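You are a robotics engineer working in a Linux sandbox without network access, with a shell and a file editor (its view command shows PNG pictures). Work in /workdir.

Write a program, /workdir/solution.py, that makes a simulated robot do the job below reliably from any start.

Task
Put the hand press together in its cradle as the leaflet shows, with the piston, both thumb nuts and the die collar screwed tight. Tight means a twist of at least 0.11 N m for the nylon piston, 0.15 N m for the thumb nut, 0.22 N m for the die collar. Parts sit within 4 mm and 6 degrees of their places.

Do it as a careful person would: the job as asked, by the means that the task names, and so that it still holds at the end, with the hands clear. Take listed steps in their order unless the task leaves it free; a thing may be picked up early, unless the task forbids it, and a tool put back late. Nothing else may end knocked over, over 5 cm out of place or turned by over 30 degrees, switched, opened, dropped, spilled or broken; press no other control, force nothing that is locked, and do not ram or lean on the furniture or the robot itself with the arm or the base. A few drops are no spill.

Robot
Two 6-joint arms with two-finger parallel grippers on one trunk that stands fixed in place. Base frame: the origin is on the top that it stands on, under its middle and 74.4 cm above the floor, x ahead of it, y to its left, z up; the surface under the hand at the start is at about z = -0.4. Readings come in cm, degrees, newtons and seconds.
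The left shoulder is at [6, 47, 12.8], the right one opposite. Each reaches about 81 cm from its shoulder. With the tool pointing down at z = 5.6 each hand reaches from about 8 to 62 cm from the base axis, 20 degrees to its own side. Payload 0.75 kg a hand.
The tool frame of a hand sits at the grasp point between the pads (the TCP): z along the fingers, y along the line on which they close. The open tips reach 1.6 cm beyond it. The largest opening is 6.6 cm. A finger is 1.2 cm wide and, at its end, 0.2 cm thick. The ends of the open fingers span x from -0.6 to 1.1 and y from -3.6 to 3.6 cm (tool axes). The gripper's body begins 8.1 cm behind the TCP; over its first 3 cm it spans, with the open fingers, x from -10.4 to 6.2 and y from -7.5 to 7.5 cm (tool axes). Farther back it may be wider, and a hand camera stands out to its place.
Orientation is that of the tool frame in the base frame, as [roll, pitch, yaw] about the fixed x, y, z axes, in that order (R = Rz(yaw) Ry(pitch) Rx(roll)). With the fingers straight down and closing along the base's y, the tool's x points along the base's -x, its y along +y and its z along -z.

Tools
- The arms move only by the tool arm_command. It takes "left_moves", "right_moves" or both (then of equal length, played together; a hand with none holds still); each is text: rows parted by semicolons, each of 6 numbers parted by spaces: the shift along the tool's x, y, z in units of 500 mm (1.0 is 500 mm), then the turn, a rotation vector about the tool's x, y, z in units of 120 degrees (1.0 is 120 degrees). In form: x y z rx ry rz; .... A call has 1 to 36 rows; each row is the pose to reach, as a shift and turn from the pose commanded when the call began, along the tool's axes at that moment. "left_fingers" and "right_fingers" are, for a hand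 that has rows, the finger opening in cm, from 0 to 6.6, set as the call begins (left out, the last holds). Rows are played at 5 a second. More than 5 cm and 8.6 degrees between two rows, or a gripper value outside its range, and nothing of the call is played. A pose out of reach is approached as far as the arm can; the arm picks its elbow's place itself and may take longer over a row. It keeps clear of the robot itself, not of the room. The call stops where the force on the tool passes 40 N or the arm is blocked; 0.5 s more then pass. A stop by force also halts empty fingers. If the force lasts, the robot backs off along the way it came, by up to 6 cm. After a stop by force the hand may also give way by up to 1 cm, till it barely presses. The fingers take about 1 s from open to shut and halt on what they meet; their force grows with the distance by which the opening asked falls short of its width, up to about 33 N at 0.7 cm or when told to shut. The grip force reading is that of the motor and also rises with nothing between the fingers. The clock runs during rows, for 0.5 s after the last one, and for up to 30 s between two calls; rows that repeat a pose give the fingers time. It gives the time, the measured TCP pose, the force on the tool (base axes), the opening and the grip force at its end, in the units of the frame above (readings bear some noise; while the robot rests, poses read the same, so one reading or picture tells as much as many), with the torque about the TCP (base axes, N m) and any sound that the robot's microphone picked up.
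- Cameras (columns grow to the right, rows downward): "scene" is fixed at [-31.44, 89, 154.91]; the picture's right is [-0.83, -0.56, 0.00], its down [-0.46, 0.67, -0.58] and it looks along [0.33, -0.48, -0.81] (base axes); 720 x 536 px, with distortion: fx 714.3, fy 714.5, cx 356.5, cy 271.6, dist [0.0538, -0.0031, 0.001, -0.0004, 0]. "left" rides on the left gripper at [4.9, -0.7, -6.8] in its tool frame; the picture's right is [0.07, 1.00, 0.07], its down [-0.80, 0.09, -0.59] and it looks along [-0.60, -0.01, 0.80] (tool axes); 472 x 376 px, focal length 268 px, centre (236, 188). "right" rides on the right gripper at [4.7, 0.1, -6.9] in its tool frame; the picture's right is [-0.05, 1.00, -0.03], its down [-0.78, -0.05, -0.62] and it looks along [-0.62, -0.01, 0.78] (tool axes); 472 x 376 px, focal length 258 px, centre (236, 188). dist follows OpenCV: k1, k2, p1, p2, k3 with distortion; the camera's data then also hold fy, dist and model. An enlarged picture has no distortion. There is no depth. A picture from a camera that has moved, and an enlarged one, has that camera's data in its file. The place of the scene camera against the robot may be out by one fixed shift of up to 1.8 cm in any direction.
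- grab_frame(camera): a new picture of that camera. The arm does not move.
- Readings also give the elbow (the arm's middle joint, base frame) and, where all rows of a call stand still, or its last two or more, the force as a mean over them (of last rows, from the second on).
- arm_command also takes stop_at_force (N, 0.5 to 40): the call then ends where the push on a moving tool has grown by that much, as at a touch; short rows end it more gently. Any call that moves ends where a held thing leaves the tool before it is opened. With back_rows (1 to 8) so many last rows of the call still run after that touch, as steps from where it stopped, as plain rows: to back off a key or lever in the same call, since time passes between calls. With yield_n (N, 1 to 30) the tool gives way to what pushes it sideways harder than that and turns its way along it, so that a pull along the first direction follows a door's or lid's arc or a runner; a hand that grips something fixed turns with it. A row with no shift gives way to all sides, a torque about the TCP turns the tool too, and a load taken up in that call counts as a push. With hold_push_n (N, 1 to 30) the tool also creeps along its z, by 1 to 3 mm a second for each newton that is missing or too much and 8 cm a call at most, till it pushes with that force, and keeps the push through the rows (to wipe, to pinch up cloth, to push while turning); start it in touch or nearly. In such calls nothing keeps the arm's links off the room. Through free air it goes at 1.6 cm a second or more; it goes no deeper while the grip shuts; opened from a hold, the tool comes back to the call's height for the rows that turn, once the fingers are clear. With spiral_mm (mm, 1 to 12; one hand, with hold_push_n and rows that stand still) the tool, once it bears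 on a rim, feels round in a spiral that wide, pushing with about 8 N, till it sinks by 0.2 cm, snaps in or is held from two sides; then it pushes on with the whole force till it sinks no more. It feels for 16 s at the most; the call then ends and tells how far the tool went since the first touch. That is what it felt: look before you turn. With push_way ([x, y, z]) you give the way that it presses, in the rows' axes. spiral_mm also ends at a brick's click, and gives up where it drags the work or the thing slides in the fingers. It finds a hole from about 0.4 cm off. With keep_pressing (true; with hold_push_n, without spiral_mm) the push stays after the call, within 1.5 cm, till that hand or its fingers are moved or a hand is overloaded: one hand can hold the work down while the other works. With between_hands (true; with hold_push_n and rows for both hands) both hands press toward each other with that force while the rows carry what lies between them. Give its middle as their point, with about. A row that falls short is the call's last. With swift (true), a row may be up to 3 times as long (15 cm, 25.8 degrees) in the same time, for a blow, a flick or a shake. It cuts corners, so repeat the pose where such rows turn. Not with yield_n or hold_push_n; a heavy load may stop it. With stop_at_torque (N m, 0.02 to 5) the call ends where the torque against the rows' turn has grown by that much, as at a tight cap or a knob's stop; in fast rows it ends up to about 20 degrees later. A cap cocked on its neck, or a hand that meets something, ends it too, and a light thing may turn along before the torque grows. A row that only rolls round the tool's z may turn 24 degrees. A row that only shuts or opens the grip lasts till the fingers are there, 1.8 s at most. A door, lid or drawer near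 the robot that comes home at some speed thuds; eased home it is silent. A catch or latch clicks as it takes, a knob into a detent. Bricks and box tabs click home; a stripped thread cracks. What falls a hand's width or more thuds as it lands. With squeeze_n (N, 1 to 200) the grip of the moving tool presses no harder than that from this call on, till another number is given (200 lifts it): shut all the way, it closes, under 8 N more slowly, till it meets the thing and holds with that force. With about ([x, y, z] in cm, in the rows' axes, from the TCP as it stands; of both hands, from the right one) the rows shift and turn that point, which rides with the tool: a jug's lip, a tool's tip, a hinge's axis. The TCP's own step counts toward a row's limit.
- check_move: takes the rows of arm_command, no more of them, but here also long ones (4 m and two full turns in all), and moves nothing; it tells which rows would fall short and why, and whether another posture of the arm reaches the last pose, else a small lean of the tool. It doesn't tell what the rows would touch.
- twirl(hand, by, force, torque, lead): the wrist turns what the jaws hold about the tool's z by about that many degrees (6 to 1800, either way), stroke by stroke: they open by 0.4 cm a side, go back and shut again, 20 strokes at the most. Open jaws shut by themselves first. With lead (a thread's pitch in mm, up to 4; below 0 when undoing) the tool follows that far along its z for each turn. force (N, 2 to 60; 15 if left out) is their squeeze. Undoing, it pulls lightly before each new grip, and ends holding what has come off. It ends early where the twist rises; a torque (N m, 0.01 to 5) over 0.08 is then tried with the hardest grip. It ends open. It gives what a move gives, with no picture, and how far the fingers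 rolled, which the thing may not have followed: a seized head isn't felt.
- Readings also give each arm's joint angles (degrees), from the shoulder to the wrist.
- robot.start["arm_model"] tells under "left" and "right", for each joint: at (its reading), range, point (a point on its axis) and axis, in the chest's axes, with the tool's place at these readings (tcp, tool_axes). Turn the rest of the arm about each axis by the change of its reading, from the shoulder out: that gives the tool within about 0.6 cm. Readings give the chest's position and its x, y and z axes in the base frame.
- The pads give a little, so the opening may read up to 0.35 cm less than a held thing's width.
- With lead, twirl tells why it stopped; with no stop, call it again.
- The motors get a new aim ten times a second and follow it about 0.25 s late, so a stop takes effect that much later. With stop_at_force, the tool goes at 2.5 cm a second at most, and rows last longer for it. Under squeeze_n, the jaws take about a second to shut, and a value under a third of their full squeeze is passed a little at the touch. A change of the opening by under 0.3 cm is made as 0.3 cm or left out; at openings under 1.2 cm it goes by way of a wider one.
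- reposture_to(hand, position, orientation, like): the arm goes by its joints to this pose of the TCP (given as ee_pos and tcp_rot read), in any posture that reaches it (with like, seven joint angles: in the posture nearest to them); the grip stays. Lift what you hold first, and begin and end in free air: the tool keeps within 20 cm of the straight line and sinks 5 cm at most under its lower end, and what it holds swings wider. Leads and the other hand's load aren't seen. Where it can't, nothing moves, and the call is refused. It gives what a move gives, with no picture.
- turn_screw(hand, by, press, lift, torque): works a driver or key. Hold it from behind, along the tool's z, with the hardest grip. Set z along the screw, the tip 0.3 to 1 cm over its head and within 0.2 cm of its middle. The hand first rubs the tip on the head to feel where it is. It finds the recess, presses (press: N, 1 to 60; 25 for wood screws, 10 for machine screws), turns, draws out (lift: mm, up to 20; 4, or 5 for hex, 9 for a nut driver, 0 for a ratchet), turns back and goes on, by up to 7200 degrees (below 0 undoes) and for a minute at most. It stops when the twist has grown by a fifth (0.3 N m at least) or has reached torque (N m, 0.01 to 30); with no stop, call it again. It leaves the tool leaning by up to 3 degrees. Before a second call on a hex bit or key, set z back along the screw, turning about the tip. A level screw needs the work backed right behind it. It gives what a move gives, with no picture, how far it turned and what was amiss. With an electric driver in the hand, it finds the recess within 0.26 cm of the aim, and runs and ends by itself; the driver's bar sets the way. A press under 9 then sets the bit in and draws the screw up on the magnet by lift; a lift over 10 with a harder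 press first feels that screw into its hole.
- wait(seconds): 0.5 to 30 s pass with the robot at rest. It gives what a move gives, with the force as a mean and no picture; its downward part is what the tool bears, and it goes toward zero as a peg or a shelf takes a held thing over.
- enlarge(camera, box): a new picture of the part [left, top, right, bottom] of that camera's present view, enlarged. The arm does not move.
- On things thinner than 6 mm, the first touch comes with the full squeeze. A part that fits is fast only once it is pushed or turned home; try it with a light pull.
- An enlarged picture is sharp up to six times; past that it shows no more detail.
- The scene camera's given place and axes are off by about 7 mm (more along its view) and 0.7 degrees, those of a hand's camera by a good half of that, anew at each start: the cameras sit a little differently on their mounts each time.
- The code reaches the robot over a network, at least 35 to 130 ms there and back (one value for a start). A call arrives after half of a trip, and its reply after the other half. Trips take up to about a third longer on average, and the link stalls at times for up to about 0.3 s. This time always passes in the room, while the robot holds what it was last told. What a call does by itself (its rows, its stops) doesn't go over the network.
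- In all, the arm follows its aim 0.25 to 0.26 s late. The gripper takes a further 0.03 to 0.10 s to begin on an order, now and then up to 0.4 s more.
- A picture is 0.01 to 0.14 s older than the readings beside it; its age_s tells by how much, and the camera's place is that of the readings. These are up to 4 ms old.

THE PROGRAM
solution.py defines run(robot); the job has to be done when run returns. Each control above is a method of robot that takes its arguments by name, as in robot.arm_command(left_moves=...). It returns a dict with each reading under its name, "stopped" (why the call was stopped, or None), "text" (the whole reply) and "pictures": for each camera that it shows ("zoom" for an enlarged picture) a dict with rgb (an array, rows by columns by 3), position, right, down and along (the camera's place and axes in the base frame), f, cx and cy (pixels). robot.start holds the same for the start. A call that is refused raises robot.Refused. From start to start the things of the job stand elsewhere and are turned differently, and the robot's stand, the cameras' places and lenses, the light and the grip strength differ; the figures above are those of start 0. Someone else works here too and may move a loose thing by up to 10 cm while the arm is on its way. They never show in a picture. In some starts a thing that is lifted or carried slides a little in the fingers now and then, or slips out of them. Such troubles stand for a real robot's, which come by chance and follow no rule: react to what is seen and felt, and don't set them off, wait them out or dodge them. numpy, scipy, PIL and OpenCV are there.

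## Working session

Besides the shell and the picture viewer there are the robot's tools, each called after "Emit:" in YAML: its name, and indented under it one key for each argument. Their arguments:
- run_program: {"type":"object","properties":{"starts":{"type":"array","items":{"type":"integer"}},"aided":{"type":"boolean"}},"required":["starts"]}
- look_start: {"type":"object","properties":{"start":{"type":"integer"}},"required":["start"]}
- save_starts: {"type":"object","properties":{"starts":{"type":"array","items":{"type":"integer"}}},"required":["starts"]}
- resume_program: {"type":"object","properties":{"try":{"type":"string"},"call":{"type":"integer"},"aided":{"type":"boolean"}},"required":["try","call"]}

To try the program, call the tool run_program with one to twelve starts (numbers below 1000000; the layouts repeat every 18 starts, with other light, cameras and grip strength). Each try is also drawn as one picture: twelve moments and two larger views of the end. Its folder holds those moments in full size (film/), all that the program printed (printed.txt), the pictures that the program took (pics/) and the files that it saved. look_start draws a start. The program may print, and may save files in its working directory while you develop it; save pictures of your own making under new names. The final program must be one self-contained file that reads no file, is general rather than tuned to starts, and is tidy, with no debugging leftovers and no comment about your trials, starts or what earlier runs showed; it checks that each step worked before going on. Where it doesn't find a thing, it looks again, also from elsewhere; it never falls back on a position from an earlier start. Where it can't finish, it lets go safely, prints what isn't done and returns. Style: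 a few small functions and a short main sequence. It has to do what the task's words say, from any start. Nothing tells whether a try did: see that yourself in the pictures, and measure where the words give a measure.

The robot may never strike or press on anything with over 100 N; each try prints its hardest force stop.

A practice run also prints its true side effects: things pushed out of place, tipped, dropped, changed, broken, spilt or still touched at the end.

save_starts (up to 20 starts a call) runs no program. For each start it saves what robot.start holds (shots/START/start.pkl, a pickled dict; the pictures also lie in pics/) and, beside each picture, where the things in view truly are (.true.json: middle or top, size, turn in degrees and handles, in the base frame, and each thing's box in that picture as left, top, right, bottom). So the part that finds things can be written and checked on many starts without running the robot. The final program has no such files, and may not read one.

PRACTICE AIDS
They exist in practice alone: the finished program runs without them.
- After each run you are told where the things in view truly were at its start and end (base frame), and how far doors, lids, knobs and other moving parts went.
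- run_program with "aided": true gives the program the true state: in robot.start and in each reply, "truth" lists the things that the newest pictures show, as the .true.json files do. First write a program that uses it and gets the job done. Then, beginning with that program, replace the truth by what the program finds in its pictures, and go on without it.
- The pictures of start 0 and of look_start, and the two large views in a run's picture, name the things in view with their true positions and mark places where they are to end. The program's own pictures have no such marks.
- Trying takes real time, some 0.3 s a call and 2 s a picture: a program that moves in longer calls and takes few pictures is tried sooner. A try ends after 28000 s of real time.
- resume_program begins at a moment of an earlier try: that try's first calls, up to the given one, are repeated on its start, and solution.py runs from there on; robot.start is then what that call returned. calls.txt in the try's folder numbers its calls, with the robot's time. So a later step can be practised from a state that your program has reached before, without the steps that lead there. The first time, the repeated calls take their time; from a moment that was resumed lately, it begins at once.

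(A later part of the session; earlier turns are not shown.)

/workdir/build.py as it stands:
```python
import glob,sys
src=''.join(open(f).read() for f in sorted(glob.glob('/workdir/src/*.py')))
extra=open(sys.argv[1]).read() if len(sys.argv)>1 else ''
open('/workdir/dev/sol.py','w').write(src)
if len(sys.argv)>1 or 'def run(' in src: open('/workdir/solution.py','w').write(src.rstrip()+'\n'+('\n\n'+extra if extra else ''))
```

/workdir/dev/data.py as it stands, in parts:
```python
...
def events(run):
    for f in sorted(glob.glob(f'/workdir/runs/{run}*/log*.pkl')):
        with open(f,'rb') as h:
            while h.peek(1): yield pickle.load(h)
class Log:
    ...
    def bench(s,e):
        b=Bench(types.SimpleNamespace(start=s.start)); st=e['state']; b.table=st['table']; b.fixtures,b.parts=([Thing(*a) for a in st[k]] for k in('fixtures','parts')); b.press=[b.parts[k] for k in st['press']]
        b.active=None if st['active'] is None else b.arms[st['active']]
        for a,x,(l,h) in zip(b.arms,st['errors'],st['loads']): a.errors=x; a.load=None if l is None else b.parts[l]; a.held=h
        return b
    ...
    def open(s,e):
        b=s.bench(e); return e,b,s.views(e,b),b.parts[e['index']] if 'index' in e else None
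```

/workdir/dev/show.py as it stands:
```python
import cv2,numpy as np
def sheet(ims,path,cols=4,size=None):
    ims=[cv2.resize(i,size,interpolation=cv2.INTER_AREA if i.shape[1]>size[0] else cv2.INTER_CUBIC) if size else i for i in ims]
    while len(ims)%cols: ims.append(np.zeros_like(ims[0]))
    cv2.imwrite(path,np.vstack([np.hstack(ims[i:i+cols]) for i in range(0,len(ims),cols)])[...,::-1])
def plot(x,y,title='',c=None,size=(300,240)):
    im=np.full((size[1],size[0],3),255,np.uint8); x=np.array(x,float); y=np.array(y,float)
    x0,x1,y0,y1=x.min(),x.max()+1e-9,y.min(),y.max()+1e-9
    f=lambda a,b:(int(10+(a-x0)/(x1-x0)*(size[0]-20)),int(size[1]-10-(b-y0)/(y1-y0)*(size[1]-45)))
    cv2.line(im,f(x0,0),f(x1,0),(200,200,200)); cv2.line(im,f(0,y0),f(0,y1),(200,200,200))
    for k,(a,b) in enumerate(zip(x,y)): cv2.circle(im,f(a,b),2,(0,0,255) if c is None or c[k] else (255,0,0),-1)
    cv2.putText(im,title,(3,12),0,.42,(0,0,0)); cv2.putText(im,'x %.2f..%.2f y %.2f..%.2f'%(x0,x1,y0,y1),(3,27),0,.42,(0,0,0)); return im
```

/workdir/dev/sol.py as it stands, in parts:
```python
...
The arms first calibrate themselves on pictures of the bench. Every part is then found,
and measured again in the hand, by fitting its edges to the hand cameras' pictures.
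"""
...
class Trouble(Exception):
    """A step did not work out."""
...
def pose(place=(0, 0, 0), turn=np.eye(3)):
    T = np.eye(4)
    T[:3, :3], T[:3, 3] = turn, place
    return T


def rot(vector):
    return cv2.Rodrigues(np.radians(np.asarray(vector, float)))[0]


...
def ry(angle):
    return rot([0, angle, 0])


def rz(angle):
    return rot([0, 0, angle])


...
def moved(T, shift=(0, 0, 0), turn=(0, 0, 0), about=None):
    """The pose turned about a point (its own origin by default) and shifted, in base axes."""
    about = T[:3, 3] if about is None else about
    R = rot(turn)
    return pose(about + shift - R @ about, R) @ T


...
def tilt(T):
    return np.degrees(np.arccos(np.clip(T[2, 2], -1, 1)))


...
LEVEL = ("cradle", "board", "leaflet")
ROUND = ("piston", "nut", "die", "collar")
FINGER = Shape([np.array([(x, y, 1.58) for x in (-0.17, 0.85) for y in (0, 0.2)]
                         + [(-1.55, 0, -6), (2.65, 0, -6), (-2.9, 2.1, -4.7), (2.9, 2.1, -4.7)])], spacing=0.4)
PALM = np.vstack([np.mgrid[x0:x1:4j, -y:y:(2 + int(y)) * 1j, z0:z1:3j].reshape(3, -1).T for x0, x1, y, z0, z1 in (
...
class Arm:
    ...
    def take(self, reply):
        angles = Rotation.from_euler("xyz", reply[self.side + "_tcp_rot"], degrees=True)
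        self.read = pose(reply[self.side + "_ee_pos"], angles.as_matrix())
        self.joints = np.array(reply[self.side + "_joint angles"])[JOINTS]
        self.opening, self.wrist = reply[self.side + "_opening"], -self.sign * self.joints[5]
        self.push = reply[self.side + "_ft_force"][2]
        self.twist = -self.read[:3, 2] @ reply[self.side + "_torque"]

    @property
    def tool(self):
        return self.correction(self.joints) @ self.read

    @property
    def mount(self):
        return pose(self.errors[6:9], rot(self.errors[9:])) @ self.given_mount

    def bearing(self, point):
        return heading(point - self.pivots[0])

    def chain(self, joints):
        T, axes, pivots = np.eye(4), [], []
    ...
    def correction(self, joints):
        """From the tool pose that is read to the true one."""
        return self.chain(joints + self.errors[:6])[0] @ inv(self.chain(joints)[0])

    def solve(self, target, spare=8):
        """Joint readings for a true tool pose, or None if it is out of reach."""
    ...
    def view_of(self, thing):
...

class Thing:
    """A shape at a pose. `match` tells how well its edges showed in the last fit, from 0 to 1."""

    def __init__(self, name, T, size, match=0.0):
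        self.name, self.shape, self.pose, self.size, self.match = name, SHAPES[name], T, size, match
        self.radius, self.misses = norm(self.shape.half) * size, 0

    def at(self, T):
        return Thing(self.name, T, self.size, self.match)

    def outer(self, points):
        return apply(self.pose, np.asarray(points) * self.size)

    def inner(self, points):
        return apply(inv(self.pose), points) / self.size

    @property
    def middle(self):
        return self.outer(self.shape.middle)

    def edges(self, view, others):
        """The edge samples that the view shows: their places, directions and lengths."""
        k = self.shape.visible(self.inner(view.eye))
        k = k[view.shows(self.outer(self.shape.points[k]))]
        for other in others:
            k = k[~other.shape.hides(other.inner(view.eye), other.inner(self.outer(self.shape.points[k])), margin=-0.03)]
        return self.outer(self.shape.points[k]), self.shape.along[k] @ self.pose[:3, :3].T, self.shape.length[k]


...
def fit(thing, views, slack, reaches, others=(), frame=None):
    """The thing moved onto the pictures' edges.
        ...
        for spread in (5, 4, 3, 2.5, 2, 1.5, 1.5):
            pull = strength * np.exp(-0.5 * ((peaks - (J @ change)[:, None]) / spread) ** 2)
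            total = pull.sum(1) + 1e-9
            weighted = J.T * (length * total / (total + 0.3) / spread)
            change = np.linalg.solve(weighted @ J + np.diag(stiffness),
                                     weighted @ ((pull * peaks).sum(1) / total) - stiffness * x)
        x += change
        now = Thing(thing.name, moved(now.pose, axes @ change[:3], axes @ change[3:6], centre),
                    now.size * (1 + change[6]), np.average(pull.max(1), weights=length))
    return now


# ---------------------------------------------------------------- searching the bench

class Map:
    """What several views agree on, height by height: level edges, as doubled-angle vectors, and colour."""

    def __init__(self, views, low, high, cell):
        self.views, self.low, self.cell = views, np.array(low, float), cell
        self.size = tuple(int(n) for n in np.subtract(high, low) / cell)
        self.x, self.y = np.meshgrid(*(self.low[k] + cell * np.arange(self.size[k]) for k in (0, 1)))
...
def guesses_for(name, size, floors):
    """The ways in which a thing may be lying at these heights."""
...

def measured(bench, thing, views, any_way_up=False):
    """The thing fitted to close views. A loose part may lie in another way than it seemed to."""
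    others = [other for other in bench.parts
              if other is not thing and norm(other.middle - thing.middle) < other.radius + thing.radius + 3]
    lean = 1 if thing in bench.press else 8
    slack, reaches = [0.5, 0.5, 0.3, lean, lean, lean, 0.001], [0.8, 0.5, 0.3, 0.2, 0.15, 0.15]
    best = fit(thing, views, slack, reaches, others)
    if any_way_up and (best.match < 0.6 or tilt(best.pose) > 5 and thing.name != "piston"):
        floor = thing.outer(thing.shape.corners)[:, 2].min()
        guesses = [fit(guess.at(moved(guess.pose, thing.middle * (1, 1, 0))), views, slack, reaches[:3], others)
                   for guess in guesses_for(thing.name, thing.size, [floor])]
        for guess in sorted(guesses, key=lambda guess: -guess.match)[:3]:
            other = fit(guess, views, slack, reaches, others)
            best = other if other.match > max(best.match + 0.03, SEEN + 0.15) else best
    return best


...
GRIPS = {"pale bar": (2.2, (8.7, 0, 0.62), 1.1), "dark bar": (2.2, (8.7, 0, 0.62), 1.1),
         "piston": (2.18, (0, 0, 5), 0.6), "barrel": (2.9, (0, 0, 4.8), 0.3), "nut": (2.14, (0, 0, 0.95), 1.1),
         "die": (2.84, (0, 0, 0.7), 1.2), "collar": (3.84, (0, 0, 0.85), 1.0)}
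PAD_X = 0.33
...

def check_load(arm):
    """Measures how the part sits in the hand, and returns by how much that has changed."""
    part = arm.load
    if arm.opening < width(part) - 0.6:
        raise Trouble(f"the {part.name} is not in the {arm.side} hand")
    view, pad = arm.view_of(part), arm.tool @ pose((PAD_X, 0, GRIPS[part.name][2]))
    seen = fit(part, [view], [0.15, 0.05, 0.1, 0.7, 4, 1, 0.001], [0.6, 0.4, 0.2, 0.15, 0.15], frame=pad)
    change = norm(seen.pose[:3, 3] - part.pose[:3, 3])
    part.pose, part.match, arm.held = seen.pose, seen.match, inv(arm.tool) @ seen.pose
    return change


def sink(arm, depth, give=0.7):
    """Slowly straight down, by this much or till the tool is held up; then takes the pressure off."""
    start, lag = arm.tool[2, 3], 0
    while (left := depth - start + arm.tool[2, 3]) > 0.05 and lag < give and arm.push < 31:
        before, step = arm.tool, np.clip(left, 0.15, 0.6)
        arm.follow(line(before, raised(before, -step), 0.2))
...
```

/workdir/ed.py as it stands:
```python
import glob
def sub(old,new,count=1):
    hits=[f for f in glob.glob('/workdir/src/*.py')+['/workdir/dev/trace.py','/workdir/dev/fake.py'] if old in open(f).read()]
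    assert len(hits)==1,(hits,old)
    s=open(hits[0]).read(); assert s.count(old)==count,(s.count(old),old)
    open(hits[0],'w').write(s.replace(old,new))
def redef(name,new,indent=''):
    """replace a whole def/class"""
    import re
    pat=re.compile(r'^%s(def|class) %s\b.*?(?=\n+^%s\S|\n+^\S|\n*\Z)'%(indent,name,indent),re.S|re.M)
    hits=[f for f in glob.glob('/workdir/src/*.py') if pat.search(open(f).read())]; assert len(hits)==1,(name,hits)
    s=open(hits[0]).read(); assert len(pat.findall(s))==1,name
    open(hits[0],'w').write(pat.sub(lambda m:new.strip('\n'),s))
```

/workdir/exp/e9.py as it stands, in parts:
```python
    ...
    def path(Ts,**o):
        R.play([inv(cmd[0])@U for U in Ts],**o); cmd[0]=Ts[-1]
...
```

```bash
cd /workdir/dev && cat > q3.py <<'E'
from data import *
# commanded vs actual joints
L=Log(sys.argv[1]); a,z=map(int,sys.argv[2:4]); b=L.bench([e for e in L.ev if e['kind']=='state'][0]); A={x.side:x for x in b.arms}
cmd=None
for e in L.ev:
    if e['kind']=='call' and a<=e['n']<=z:
        arm=A[e['side']]; arm.take(e['reply']); w=e['where']
        if cmd is None: cmd=arm.read; T0=arm.tool; q0=arm.joints
        else: cmd=cmd@pose(e['last'][:3],rot(e['last'][3:]))
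        C=arm.correction(arm.joints)@cmd; qc=arm.solve(C,0); qa=arm.solve(arm.tool,0); R=rz(-arm.bearing(T0[:3,3]))
        s='%d %s cmd%s act%s dq%s F%s'%(e['n'],w[-1][:4],R@(C-T0)[:3,3],R@(arm.tool-T0)[:3,3],np.round((qc-qa)[[0,1,2,4]],1),np.round(R@e['reply'][e['side']+'_ft_force']).astype(int))
        import re; print(re.sub(r' +',' ',s).replace('[ ','[').replace('0.','.'))
E
python3 q3.py 038_start144 799 850
```

```text
799 foll cmd[. . .] act[. . .] dq[. . . .] F[12 0 1]
800 grip cmd[-. . .] act[-.06 -.01 .02] dq[. -. .1 -.3] F[9 0 1]
801 roll cmd[. .01 -. ] act[-.08 .08 .22] dq[-.1 -.1 .5 -.7] F[-11 1 0]
802 grip cmd[. . -.] act[.02 .06 .06] dq[-.1 -. .1 -.1] F[12 1 3]
803 roll cmd[. . -.] act[.03 .01 .1 ] dq[-.1 -. .3 -.2] F[10 0 1]
804 foll cmd[-.02 -. -. ] act[-.11 .01 .12] dq[-.1 .2 -.2 -.1] F[-4 1 -1]
805 grip cmd[-.02 . -. ] act[-.11 -.04 .4 ] dq[. .2 .4 -.7] F[-13 0 -7]
806 roll cmd[-.02 . -. ] act[-.09 .13 .4 ] dq[-.2 .2 .4 -.6] F[1 0 -1]
807 grip cmd[-.02 . -. ] act[-.09 .13 .4 ] dq[-.2 .2 .4 -.6] F[-3 0 -1]
808 roll cmd[-.02 -. -. ] act[-.06 .06 .39] dq[-.1 .3 .2 -.4] F[-10 -1 -3]
809 foll cmd[.05 -.05 -.56] act[-. .05 .28] dq[-.2 .4 .9 -1.1] F[-10 0 -1]
810 foll cmd[.06 -.1 -1. ] act[.25 .06 .11] dq[-.3 .5 1.2 -.8] F[2 0 3]
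811 foll cmd[-.18 -.16 -1.26] act[-.03 -.07 -.47] dq[-.1 .5 .5 -.2] F[-5 0 -1]
812 foll cmd[-.13 -.08 -.95] act[-.13 -.05 -.19] dq[-.1 .5 .6 -.7] F[-13 0 -3]
813 foll cmd[.01 -.03 -.92] act[-.06 -.04 -.15] dq[. .3 .9 -1.2] F[-7 2 0]
814 grip cmd[.01 -.03 -.92] act[-.03 -.07 -.15] dq[. .4 .8 -1. ] F[-7 -1 0]
815 roll cmd[.02 -.03 -.93] act[-.01 .26 -.16] dq[-.3 .3 1. -1.1] F[-14 1 0]
816 grip cmd[.02 -.03 -.93] act[-.02 .17 -.16] dq[-.2 .3 1. -1.1] F[-8 -1 0]
817 roll cmd[.01 -.04 -.92] act[.1 .03 -.16] dq[-.1 .3 .9 -.8] F[0 1 1]
818 foll cmd[-.07 -.07 -.92] act[.1 .01 -.27] dq[-.1 . 1.2 -.7] F[6 1 2]
819 foll cmd[-.16 -.08 -.81] act[.06 -.07 -.3 ] dq[-.1 -.1 1.2 -.6] F[3 0 1]
820 foll cmd[-.2 -. -.67] act[-.04 -.03 -.34] dq[-.1 -.3 1.2 -.7] F[1 -1 0]
821 foll cmd[-.14 .03 -.49] act[-.09 .05 -.34] dq[-.1 -.4 1.1 -.9] F[7 0 0]
822 foll cmd[-.03 -.02 -.31] act[.01 .04 -.32] dq[-. -.6 1.1 -.9] F[11 0 1]
823 grip cmd[-.04 -.02 -.31] act[.08 -.08 -.49] dq[-. -.5 .6 -.2] F[14 0 2]
824 roll cmd[-.03 -.02 -.32] act[-. .2 -.55] dq[-.3 -.5 .5 -.3] F[3 1 -1]
825 grip cmd[-.03 -.02 -.32] act[-. .2 -.55] dq[-.3 -.5 .5 -.4] F[10 1 0]
826 roll cmd[-.03 -.02 -.31] act[-.09 .1 -.69] dq[-.2 -.5 .2 -.3] F[5 0 -1]
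827 foll cmd[.07 -.13 .18] act[-.09 .08 -.69] dq[-.3 -.7 -.4 . ] F[4 1 -4]
828 foll cmd[.16 -.21 .68] act[.08 -.03 .06] dq[-.3 -.9 .4 -.6] F[12 1 0]
829 foll cmd[.1 -.17 .43] act[.11 .03 .02] dq[-.3 -1. 1.1 -.9] F[11 1 0]
830 foll cmd[. -.2 .22] act[.07 -.05 -.26] dq[-.2 -1.1 1. -.7] F[17 0 1]
831 grip cmd[-. -.19 .22] act[.02 -.13 -.26] dq[-.1 -.7 .4 -.3] F[16 -1 2]
832 roll cmd[.02 -.19 .21] act[-.09 .3 -.29] dq[-.5 -.6 .1 -.3] F[2 0 0]
833 grip cmd[. -.19 .22] act[-.11 -. -.26] dq[-.3 -.5 . -.3] F[10 0 0]
834 roll cmd[-. -.19 .22] act[-.07 -.06 .04] dq[-.2 -.5 .6 -.7] F[-5 0 -3]
835 foll cmd[.07 -.12 .22] act[.04 -.08 .34] dq[-.1 -. .3 -.3] F[-6 0 -3]
836 foll cmd[.04 -.02 -.08] act[-.02 -.06 .34] dq[-. .4 . -.2] F[-6 -1 -1]
837 foll cmd[.07 .05 -.38] act[-.02 -.06 .34] dq[.1 .9 -.2 -.1] F[-3 0 1]
838 foll cmd[.1 .12 -.68] act[.02 .12 .21] dq[-. .8 .3 -.6] F[-12 -1 -2]
839 foll cmd[.09 -. -.86] act[.15 .13 -.08] dq[-.2 .6 .4 -.3] F[5 0 2]
840 grip cmd[.09 -. -.86] act[.15 .05 -.12] dq[-.1 .5 .4 -.3] F[-10 0 0]
841 roll cmd[.1 -. -.86] act[.07 .19 -.13] dq[-.2 .3 .8 -.9] F[-2 0 0]
842 grip cmd[.1 -. -.86] act[.13 .19 -.13] dq[-.2 .4 .7 -.7] F[1 0 2]
843 roll cmd[.1 -.01 -.86] act[.1 .12 -.41] dq[-.2 .4 . -.1] F[2 0 0]
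844 foll cmd[.01 -.13 -.86] act[.08 .12 -.42] dq[-.3 .1 .6 -.5] F[8 2 1]
845 foll cmd[-.05 -.25 -.84] act[-.01 -.06 -.66] dq[-.2 -.3 1. -.8] F[5 1 0]
846 foll cmd[-.03 -.19 -.59] act[.01 -.05 -.84] dq[-.1 -.7 .9 -.7] F[10 0 -1]
847 foll cmd[-.03 -.14 -.16] act[-.06 -.13 -.92] dq[-. -1.1 .5 -.5] F[7 0 -2]
848 foll cmd[.03 -.01 .35] act[-.06 -.08 -.54] dq[-. -1.4 .9 -1.1] F[1 -1 -3]
849 grip cmd[.03 -.01 .35] act[-.02 -.08 -.39] dq[-. -1.4 1.1 -1.1] F[16 0 0]
850 roll cmd[.05 -.01 .34] act[-.03 .28 -.37] dq[-.4 -.8 .2 -.3] F[8 1 0]
```

```bash
cd /workdir/dev && cat > q4.py <<'E'
from data import *
rows=[];stiff=[]
for run in sorted(glob.glob('/workdir/runs/03[5-8]*')):
    L=Log(os.path.basename(run)); b=L.bench([e for e in L.ev if e['kind']=='state'][0]); A={x.side:x for x in b.arms}
    for e in L.ev:
        if e['kind']!='call': continue
        a=A[e['side']]; z0=a.read[2,3]; p0=a.push; a.take(e['reply']); w=e['where']; dz=a.read[2,3]-z0; r=norm((a.read[:3,3]-a.pivots[0])[:2])
        if ('home_in' in w or 'sink' in w and 'pick' in w): rows.append((r,a.push,180-tilt(a.read)))
        if 'sink' in w and a.push>9 and dz>-.1 and dz<.05 and e['last'][2]>.3: stiff.append((r,(a.push-p0)/e['last'][2]))
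rows=np.array(rows); stiff=np.array(stiff)
for lo in range(10,60,5):
    m=(rows[:,0]>=lo)&(rows[:,0]<lo+5); k=(stiff[:,0]>=lo)&(stiff[:,0]<lo+5)
    if m.any(): print(lo,m.sum(),np.percentile(rows[m,1],[50,90,97,100]),stiff[k,1].round()[:12])
E
python3 q4.py
```

```text
Traceback (most recent call last):
  File "/workdir/dev/q4.py", line 4, in <module>
    L=Log(os.path.basename(run)); b=L.bench([e for e in L.ev if e['kind']=='state'][0]); A={x.side:x for x in b.arms}
                                            ~~~~~~~~~~~~~~~~~~~~~~~~~~~~~~~~~~~~~~~^^^
IndexError: list index out of range
```

View /workdir/start0/pics/000_scene.png

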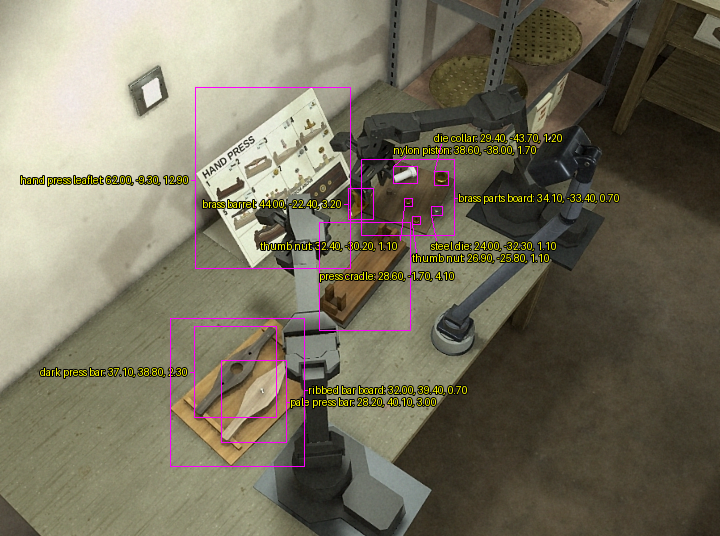

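```bash
cd /workdir/dev && sed -i 's/03\[5-8\]/038/' q4.py && python3 q4.py
```

```text
10 2 [3.15 3.51 3.57 3.6 ] []
15 9 [3.9  4.26 4.43 4.5 ] []
20 21 [3.   3.9  4.08 4.2 ] []
25 22 [3.3  3.89 4.09 4.4 ] []
30 20 [2.65 3.51 3.73 3.9 ] []
35 74 [2.   3.   3.74 3.9 ] [23. 22. 19.]
40 79 [2.4  3.3  3.63 4.1 ] [14. 17. 18. 25. 22. 22.  3. 17. 14.  6. 15. 12.]
45 77 [1.9  3.   3.27 3.7 ] [28. 17. 17. 12. 16.  6. 13. 11.  5. 18.]
50 71 [1.7  2.6  3.19 4.  ] [ 7. 10. 10. 10. 10.  3. 17. 10.]
55 54 [2.4  3.67 5.16 6.9 ] [ 6.  8. 14.]
```

```bash
cd /workdir && cp -r src dev/src_038 && cat > /tmp/e1.py <<'E'
from ed import *
# ---- fitting
sub('''class Thing:
    """A shape at a pose. `match` tells how well its edges showed in the last fit, from 0 to 1."""
''','''class Thing:
    """A shape at a pose. `match` tells how well its edges showed in the last fit, from 0 to 1."""
''')
sub('''    def edges(self, view, others):''','''    def doubts(self, seen):
        """Whether a fit is too poor to be this thing. Each time that it is missed, less is asked."""
        return seen.match < max(0.3, (0.35 if self.name in FAINT else 0.46) - 0.04 * self.misses)

    def edges(self, view, others):''')
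sub('''ROUND = ("piston", "nut", "die", "collar")
''','''ROUND = ("piston", "nut", "die", "collar")
FAINT = ("piston", "die")
''')
sub('''                    now.size * (1 + change[6]), np.average(pull.max(1), weights=length))
    return now
''','''                    now.size * (1 + change[6]), np.average(pull.max(1), weights=length))
    return now


def improved(best, poses, views, slack, reaches, **options):
    """The best fit so far, unless the thing fits clearly better from one of these poses."""
    guesses = [fit(best.at(T), views, slack, reaches[:3], **options) for T in poses]
    for guess in sorted(guesses, key=lambda guess: -guess.match)[:3]:
        other = fit(guess, views, slack, reaches, **options)
        best = other if other.match > max(best.match + 0.03, 0.48) else best
    return best
''')
redef('measured','''
def measured(bench, thing, views, any_way_up=False):
    """The thing fitted to close views. A loose part may lie in another way than it seemed to."""
    others = [other for other in bench.parts
              if other is not thing and norm(other.middle - thing.middle) < other.radius + thing.radius + 3]
    lean = 1 if thing in bench.press else 8
    terms = views, [0.5, 0.5, 0.3, lean, lean, lean, 0.001], [0.8, 0.5, 0.3, 0.2, 0.15, 0.15]
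    best = fit(thing, *terms, others)
    if best.match < 0.55:
        best = improved(best, [moved(thing.pose, 0.8 * rz(a)[:, 0]) for a in range(0, 360, 45)], *terms, others=others)
    if any_way_up and (best.match < 0.6 or tilt(best.pose) > 5 and thing.name != "piston"):
        guesses = guesses_for(thing.name, thing.size, [thing.bottom])
        best = improved(best, [moved(guess.pose, best.middle * (1, 1, 0)) for guess in guesses], *terms, others=others)
    return best
''')
sub('''    def doubts(self, seen):''','''    @property
    def bottom(self):
        return self.outer(self.shape.corners)[:, 2].min()

    def doubts(self, seen):''')
redef('check_load','''
def check_load(arm):
    """Measures how the part sits in the hand, and returns by how much that has changed."""
    part = arm.load
    if arm.opening < 0.5:
        raise Trouble(f"the {part.name} is not in the {arm.side} hand")
    pad = arm.tool @ pose((PAD_X, 0, GRIPS[part.name][2]))
    terms = [arm.view_of(part)], [0.15, 0.05, 0.1, 0.7, 4, 1, 0.001], [0.6, 0.4, 0.2, 0.15, 0.15]
    seen = fit(part, *terms, frame=pad)
    if seen.match < (0.55 if part.name in ROUND else 0.8):
        slips = [pose(turn=ry(side * angle)) for side in (1, -1) for angle in (2, 4, 8, 13, 20, 30)]
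        slips += [pose(0.6 * ry(angle)[:, 0]) for angle in range(0, 360, 45)]
        seen = improved(seen, [pad @ slip @ inv(pad) @ part.pose for slip in slips], *terms, frame=pad)
    change = norm(seen.pose[:3, 3] - part.pose[:3, 3])
    part.pose, part.match, arm.held = seen.pose, seen.match, inv(arm.tool) @ seen.pose
    return change
''')
E
python3 /tmp/e1.py && python3 build.py && cd dev && cat > t_load.py <<'E'
from data import *
import sol
WORD={'pale bar':'pale','dark bar':'dark','barrel':'barrel','die':'steel','piston':'piston','nut':'nut','collar':'collar','cradle':'cradle'}
for run in sys.argv[1:]:
    L=Log(run); t0=time.time(); n=0
    for e in L.ev:
        if e['kind']!='load': continue
        e,b,views,th=L.open(e); v=views[0]; a=v.arm; a.joints=v.joints; a.read=v.read; a.opening=v.opening; a.view_of=lambda t:v
        old=th.at(e['result'][0]); check_load(a); n+=1
        ts=[t for t in e['state']['truth'] if WORD[th.name] in t['name']]
        if norm(old.middle-th.middle)>.04 or th.match<.5: print(run[-3:],e['state']['n'],th.name,'m %.2f->%.2f'%(e['result'][1],th.match),'moved',th.middle-old.middle,'tilt %.1f->%.1f'%(tilt(old.pose),tilt(th.pose)))
    print(n,'loads',time.time()-t0)
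E
python3 t_load.py 038_start144 038_start145 038_start146 038_start152 038_start154 038_start160
```

```text
144 207 pale bar m 0.75->0.75 moved [0.   0.05 0.02] tilt 0.8->0.7
144 213 pale bar m 0.48->0.81 moved [0.02 0.32 1.17] tilt 3.0->3.3
144 228 pale bar m 0.48->0.80 moved [0.02 0.1  1.01] tilt 0.2->5.2
144 237 pale bar m 0.62->0.79 moved [-0.    0.02  0.32] tilt 0.9->2.5
144 245 pale bar m 0.52->0.75 moved [-0.02  0.01  0.41] tilt 0.3->2.5
62 loads 3.0650041103363037
145 204 pale bar m 0.56->0.61 moved [ 0.08 -0.14  1.37] tilt 1.9->7.5
24 loads 0.7724320888519287
146 205 pale bar m 0.55->0.62 moved [ 0.01 -0.13 -1.12] tilt 2.7->3.6
146 464 piston m 0.61->0.61 moved [-0.02  0.04 -0.02] tilt 0.4->0.2
146 918 dark bar m 0.46->0.89 moved [ 0.01 -0.09  0.46] tilt 2.5->5.1
53 loads 3.682945728302002
13 loads 1.6599946022033691
154 4941 dark bar m 0.19->0.86 moved [ 0.33 -0.19  0.41] tilt 1.8->4.9
51 loads 1.430607557296753
160 789 dark bar m 0.30->0.84 moved [0.02 0.01 0.96] tilt 3.3->8.9
160 795 dark bar m 0.26->0.84 moved [-0.07 -0.08  0.55] tilt 3.2->6.3
160 3532 collar m 0.54->0.57 moved [-0.04  0.05  0.11] tilt 1.4->1.8
58 loads 2.7930705547332764
```

```bash
cd /workdir && grep -h -o "stopped[^|]*torque[^|]*" runs/0*/printed.txt | sort | uniq -c | sort -rn | head -5; python3 - <<'E'
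import sys; sys.path.insert(0,'/workdir/dev')
from data import *
import collections,re
c=collections.Counter()
for r in ('038_start144','038_start145','038_start146','038_start152','038_start160'):
    for e in events(r):
        if e['kind']=='call' and e['reply']['stopped']: c[re.sub(r'[\d.]+','N',e['reply']['stopped'])]+=1
for k,v in c.items(): print(v,k)
E
grep -h -i "torque" runs/030*/printed.txt runs/029*/printed.txt| head -8 | cut -c1-250
```

```text
      2 stopped in row 3 (right hand): the torque grew by 
      1 stopped', 'text', 't', 'left_ee_pos', 'left_tcp_rot', 'left_ft_force', 'left_torque', 'left_opening', 'left_grasp_force', 'left_joint angles', 'left_elbow', 'right_ee_pos', 'right_tcp_rot', 'right_ft_force', 'right_torque', 'right_opening', 'right_grasp_force', 'right_joint angles', 'right_elbow', "left joints allow a turn about the tool's z of", 'chest position', 'chest axes', 'pictures']
      1 stopped in row 3 (right hand): the torque grew by the amount asked; th
      1 stopped in row 15 (right hand): the torque grew by
6 stopped in row N (right hand): the held thing left the tool; the commanded pose is now the measured one
3 stopped in row N (right hand): the force on the tool passed its limit at N N (the readings are from after the stop); the commanded pose is now the measured one
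3 stopped in row N (left hand): the held thing left the tool; the commanded pose is now the measured one
  11       [ 0.16 -0.09 -0.19] [-3.9, -4.3, -0.7] -0.01 1.99 [([28.5, -6.7, 8.8], 39.0, 1)] stopped in row 3 (right hand): the torque grew by 
  204      [-0.2   0.07  2.23] [2.1, 2.9, 1.5] -0.07 3.78 [([28.6, -1.4, 12.4], -59.0, 1)] stopped in row 15 (right hand): the torque grew by
```

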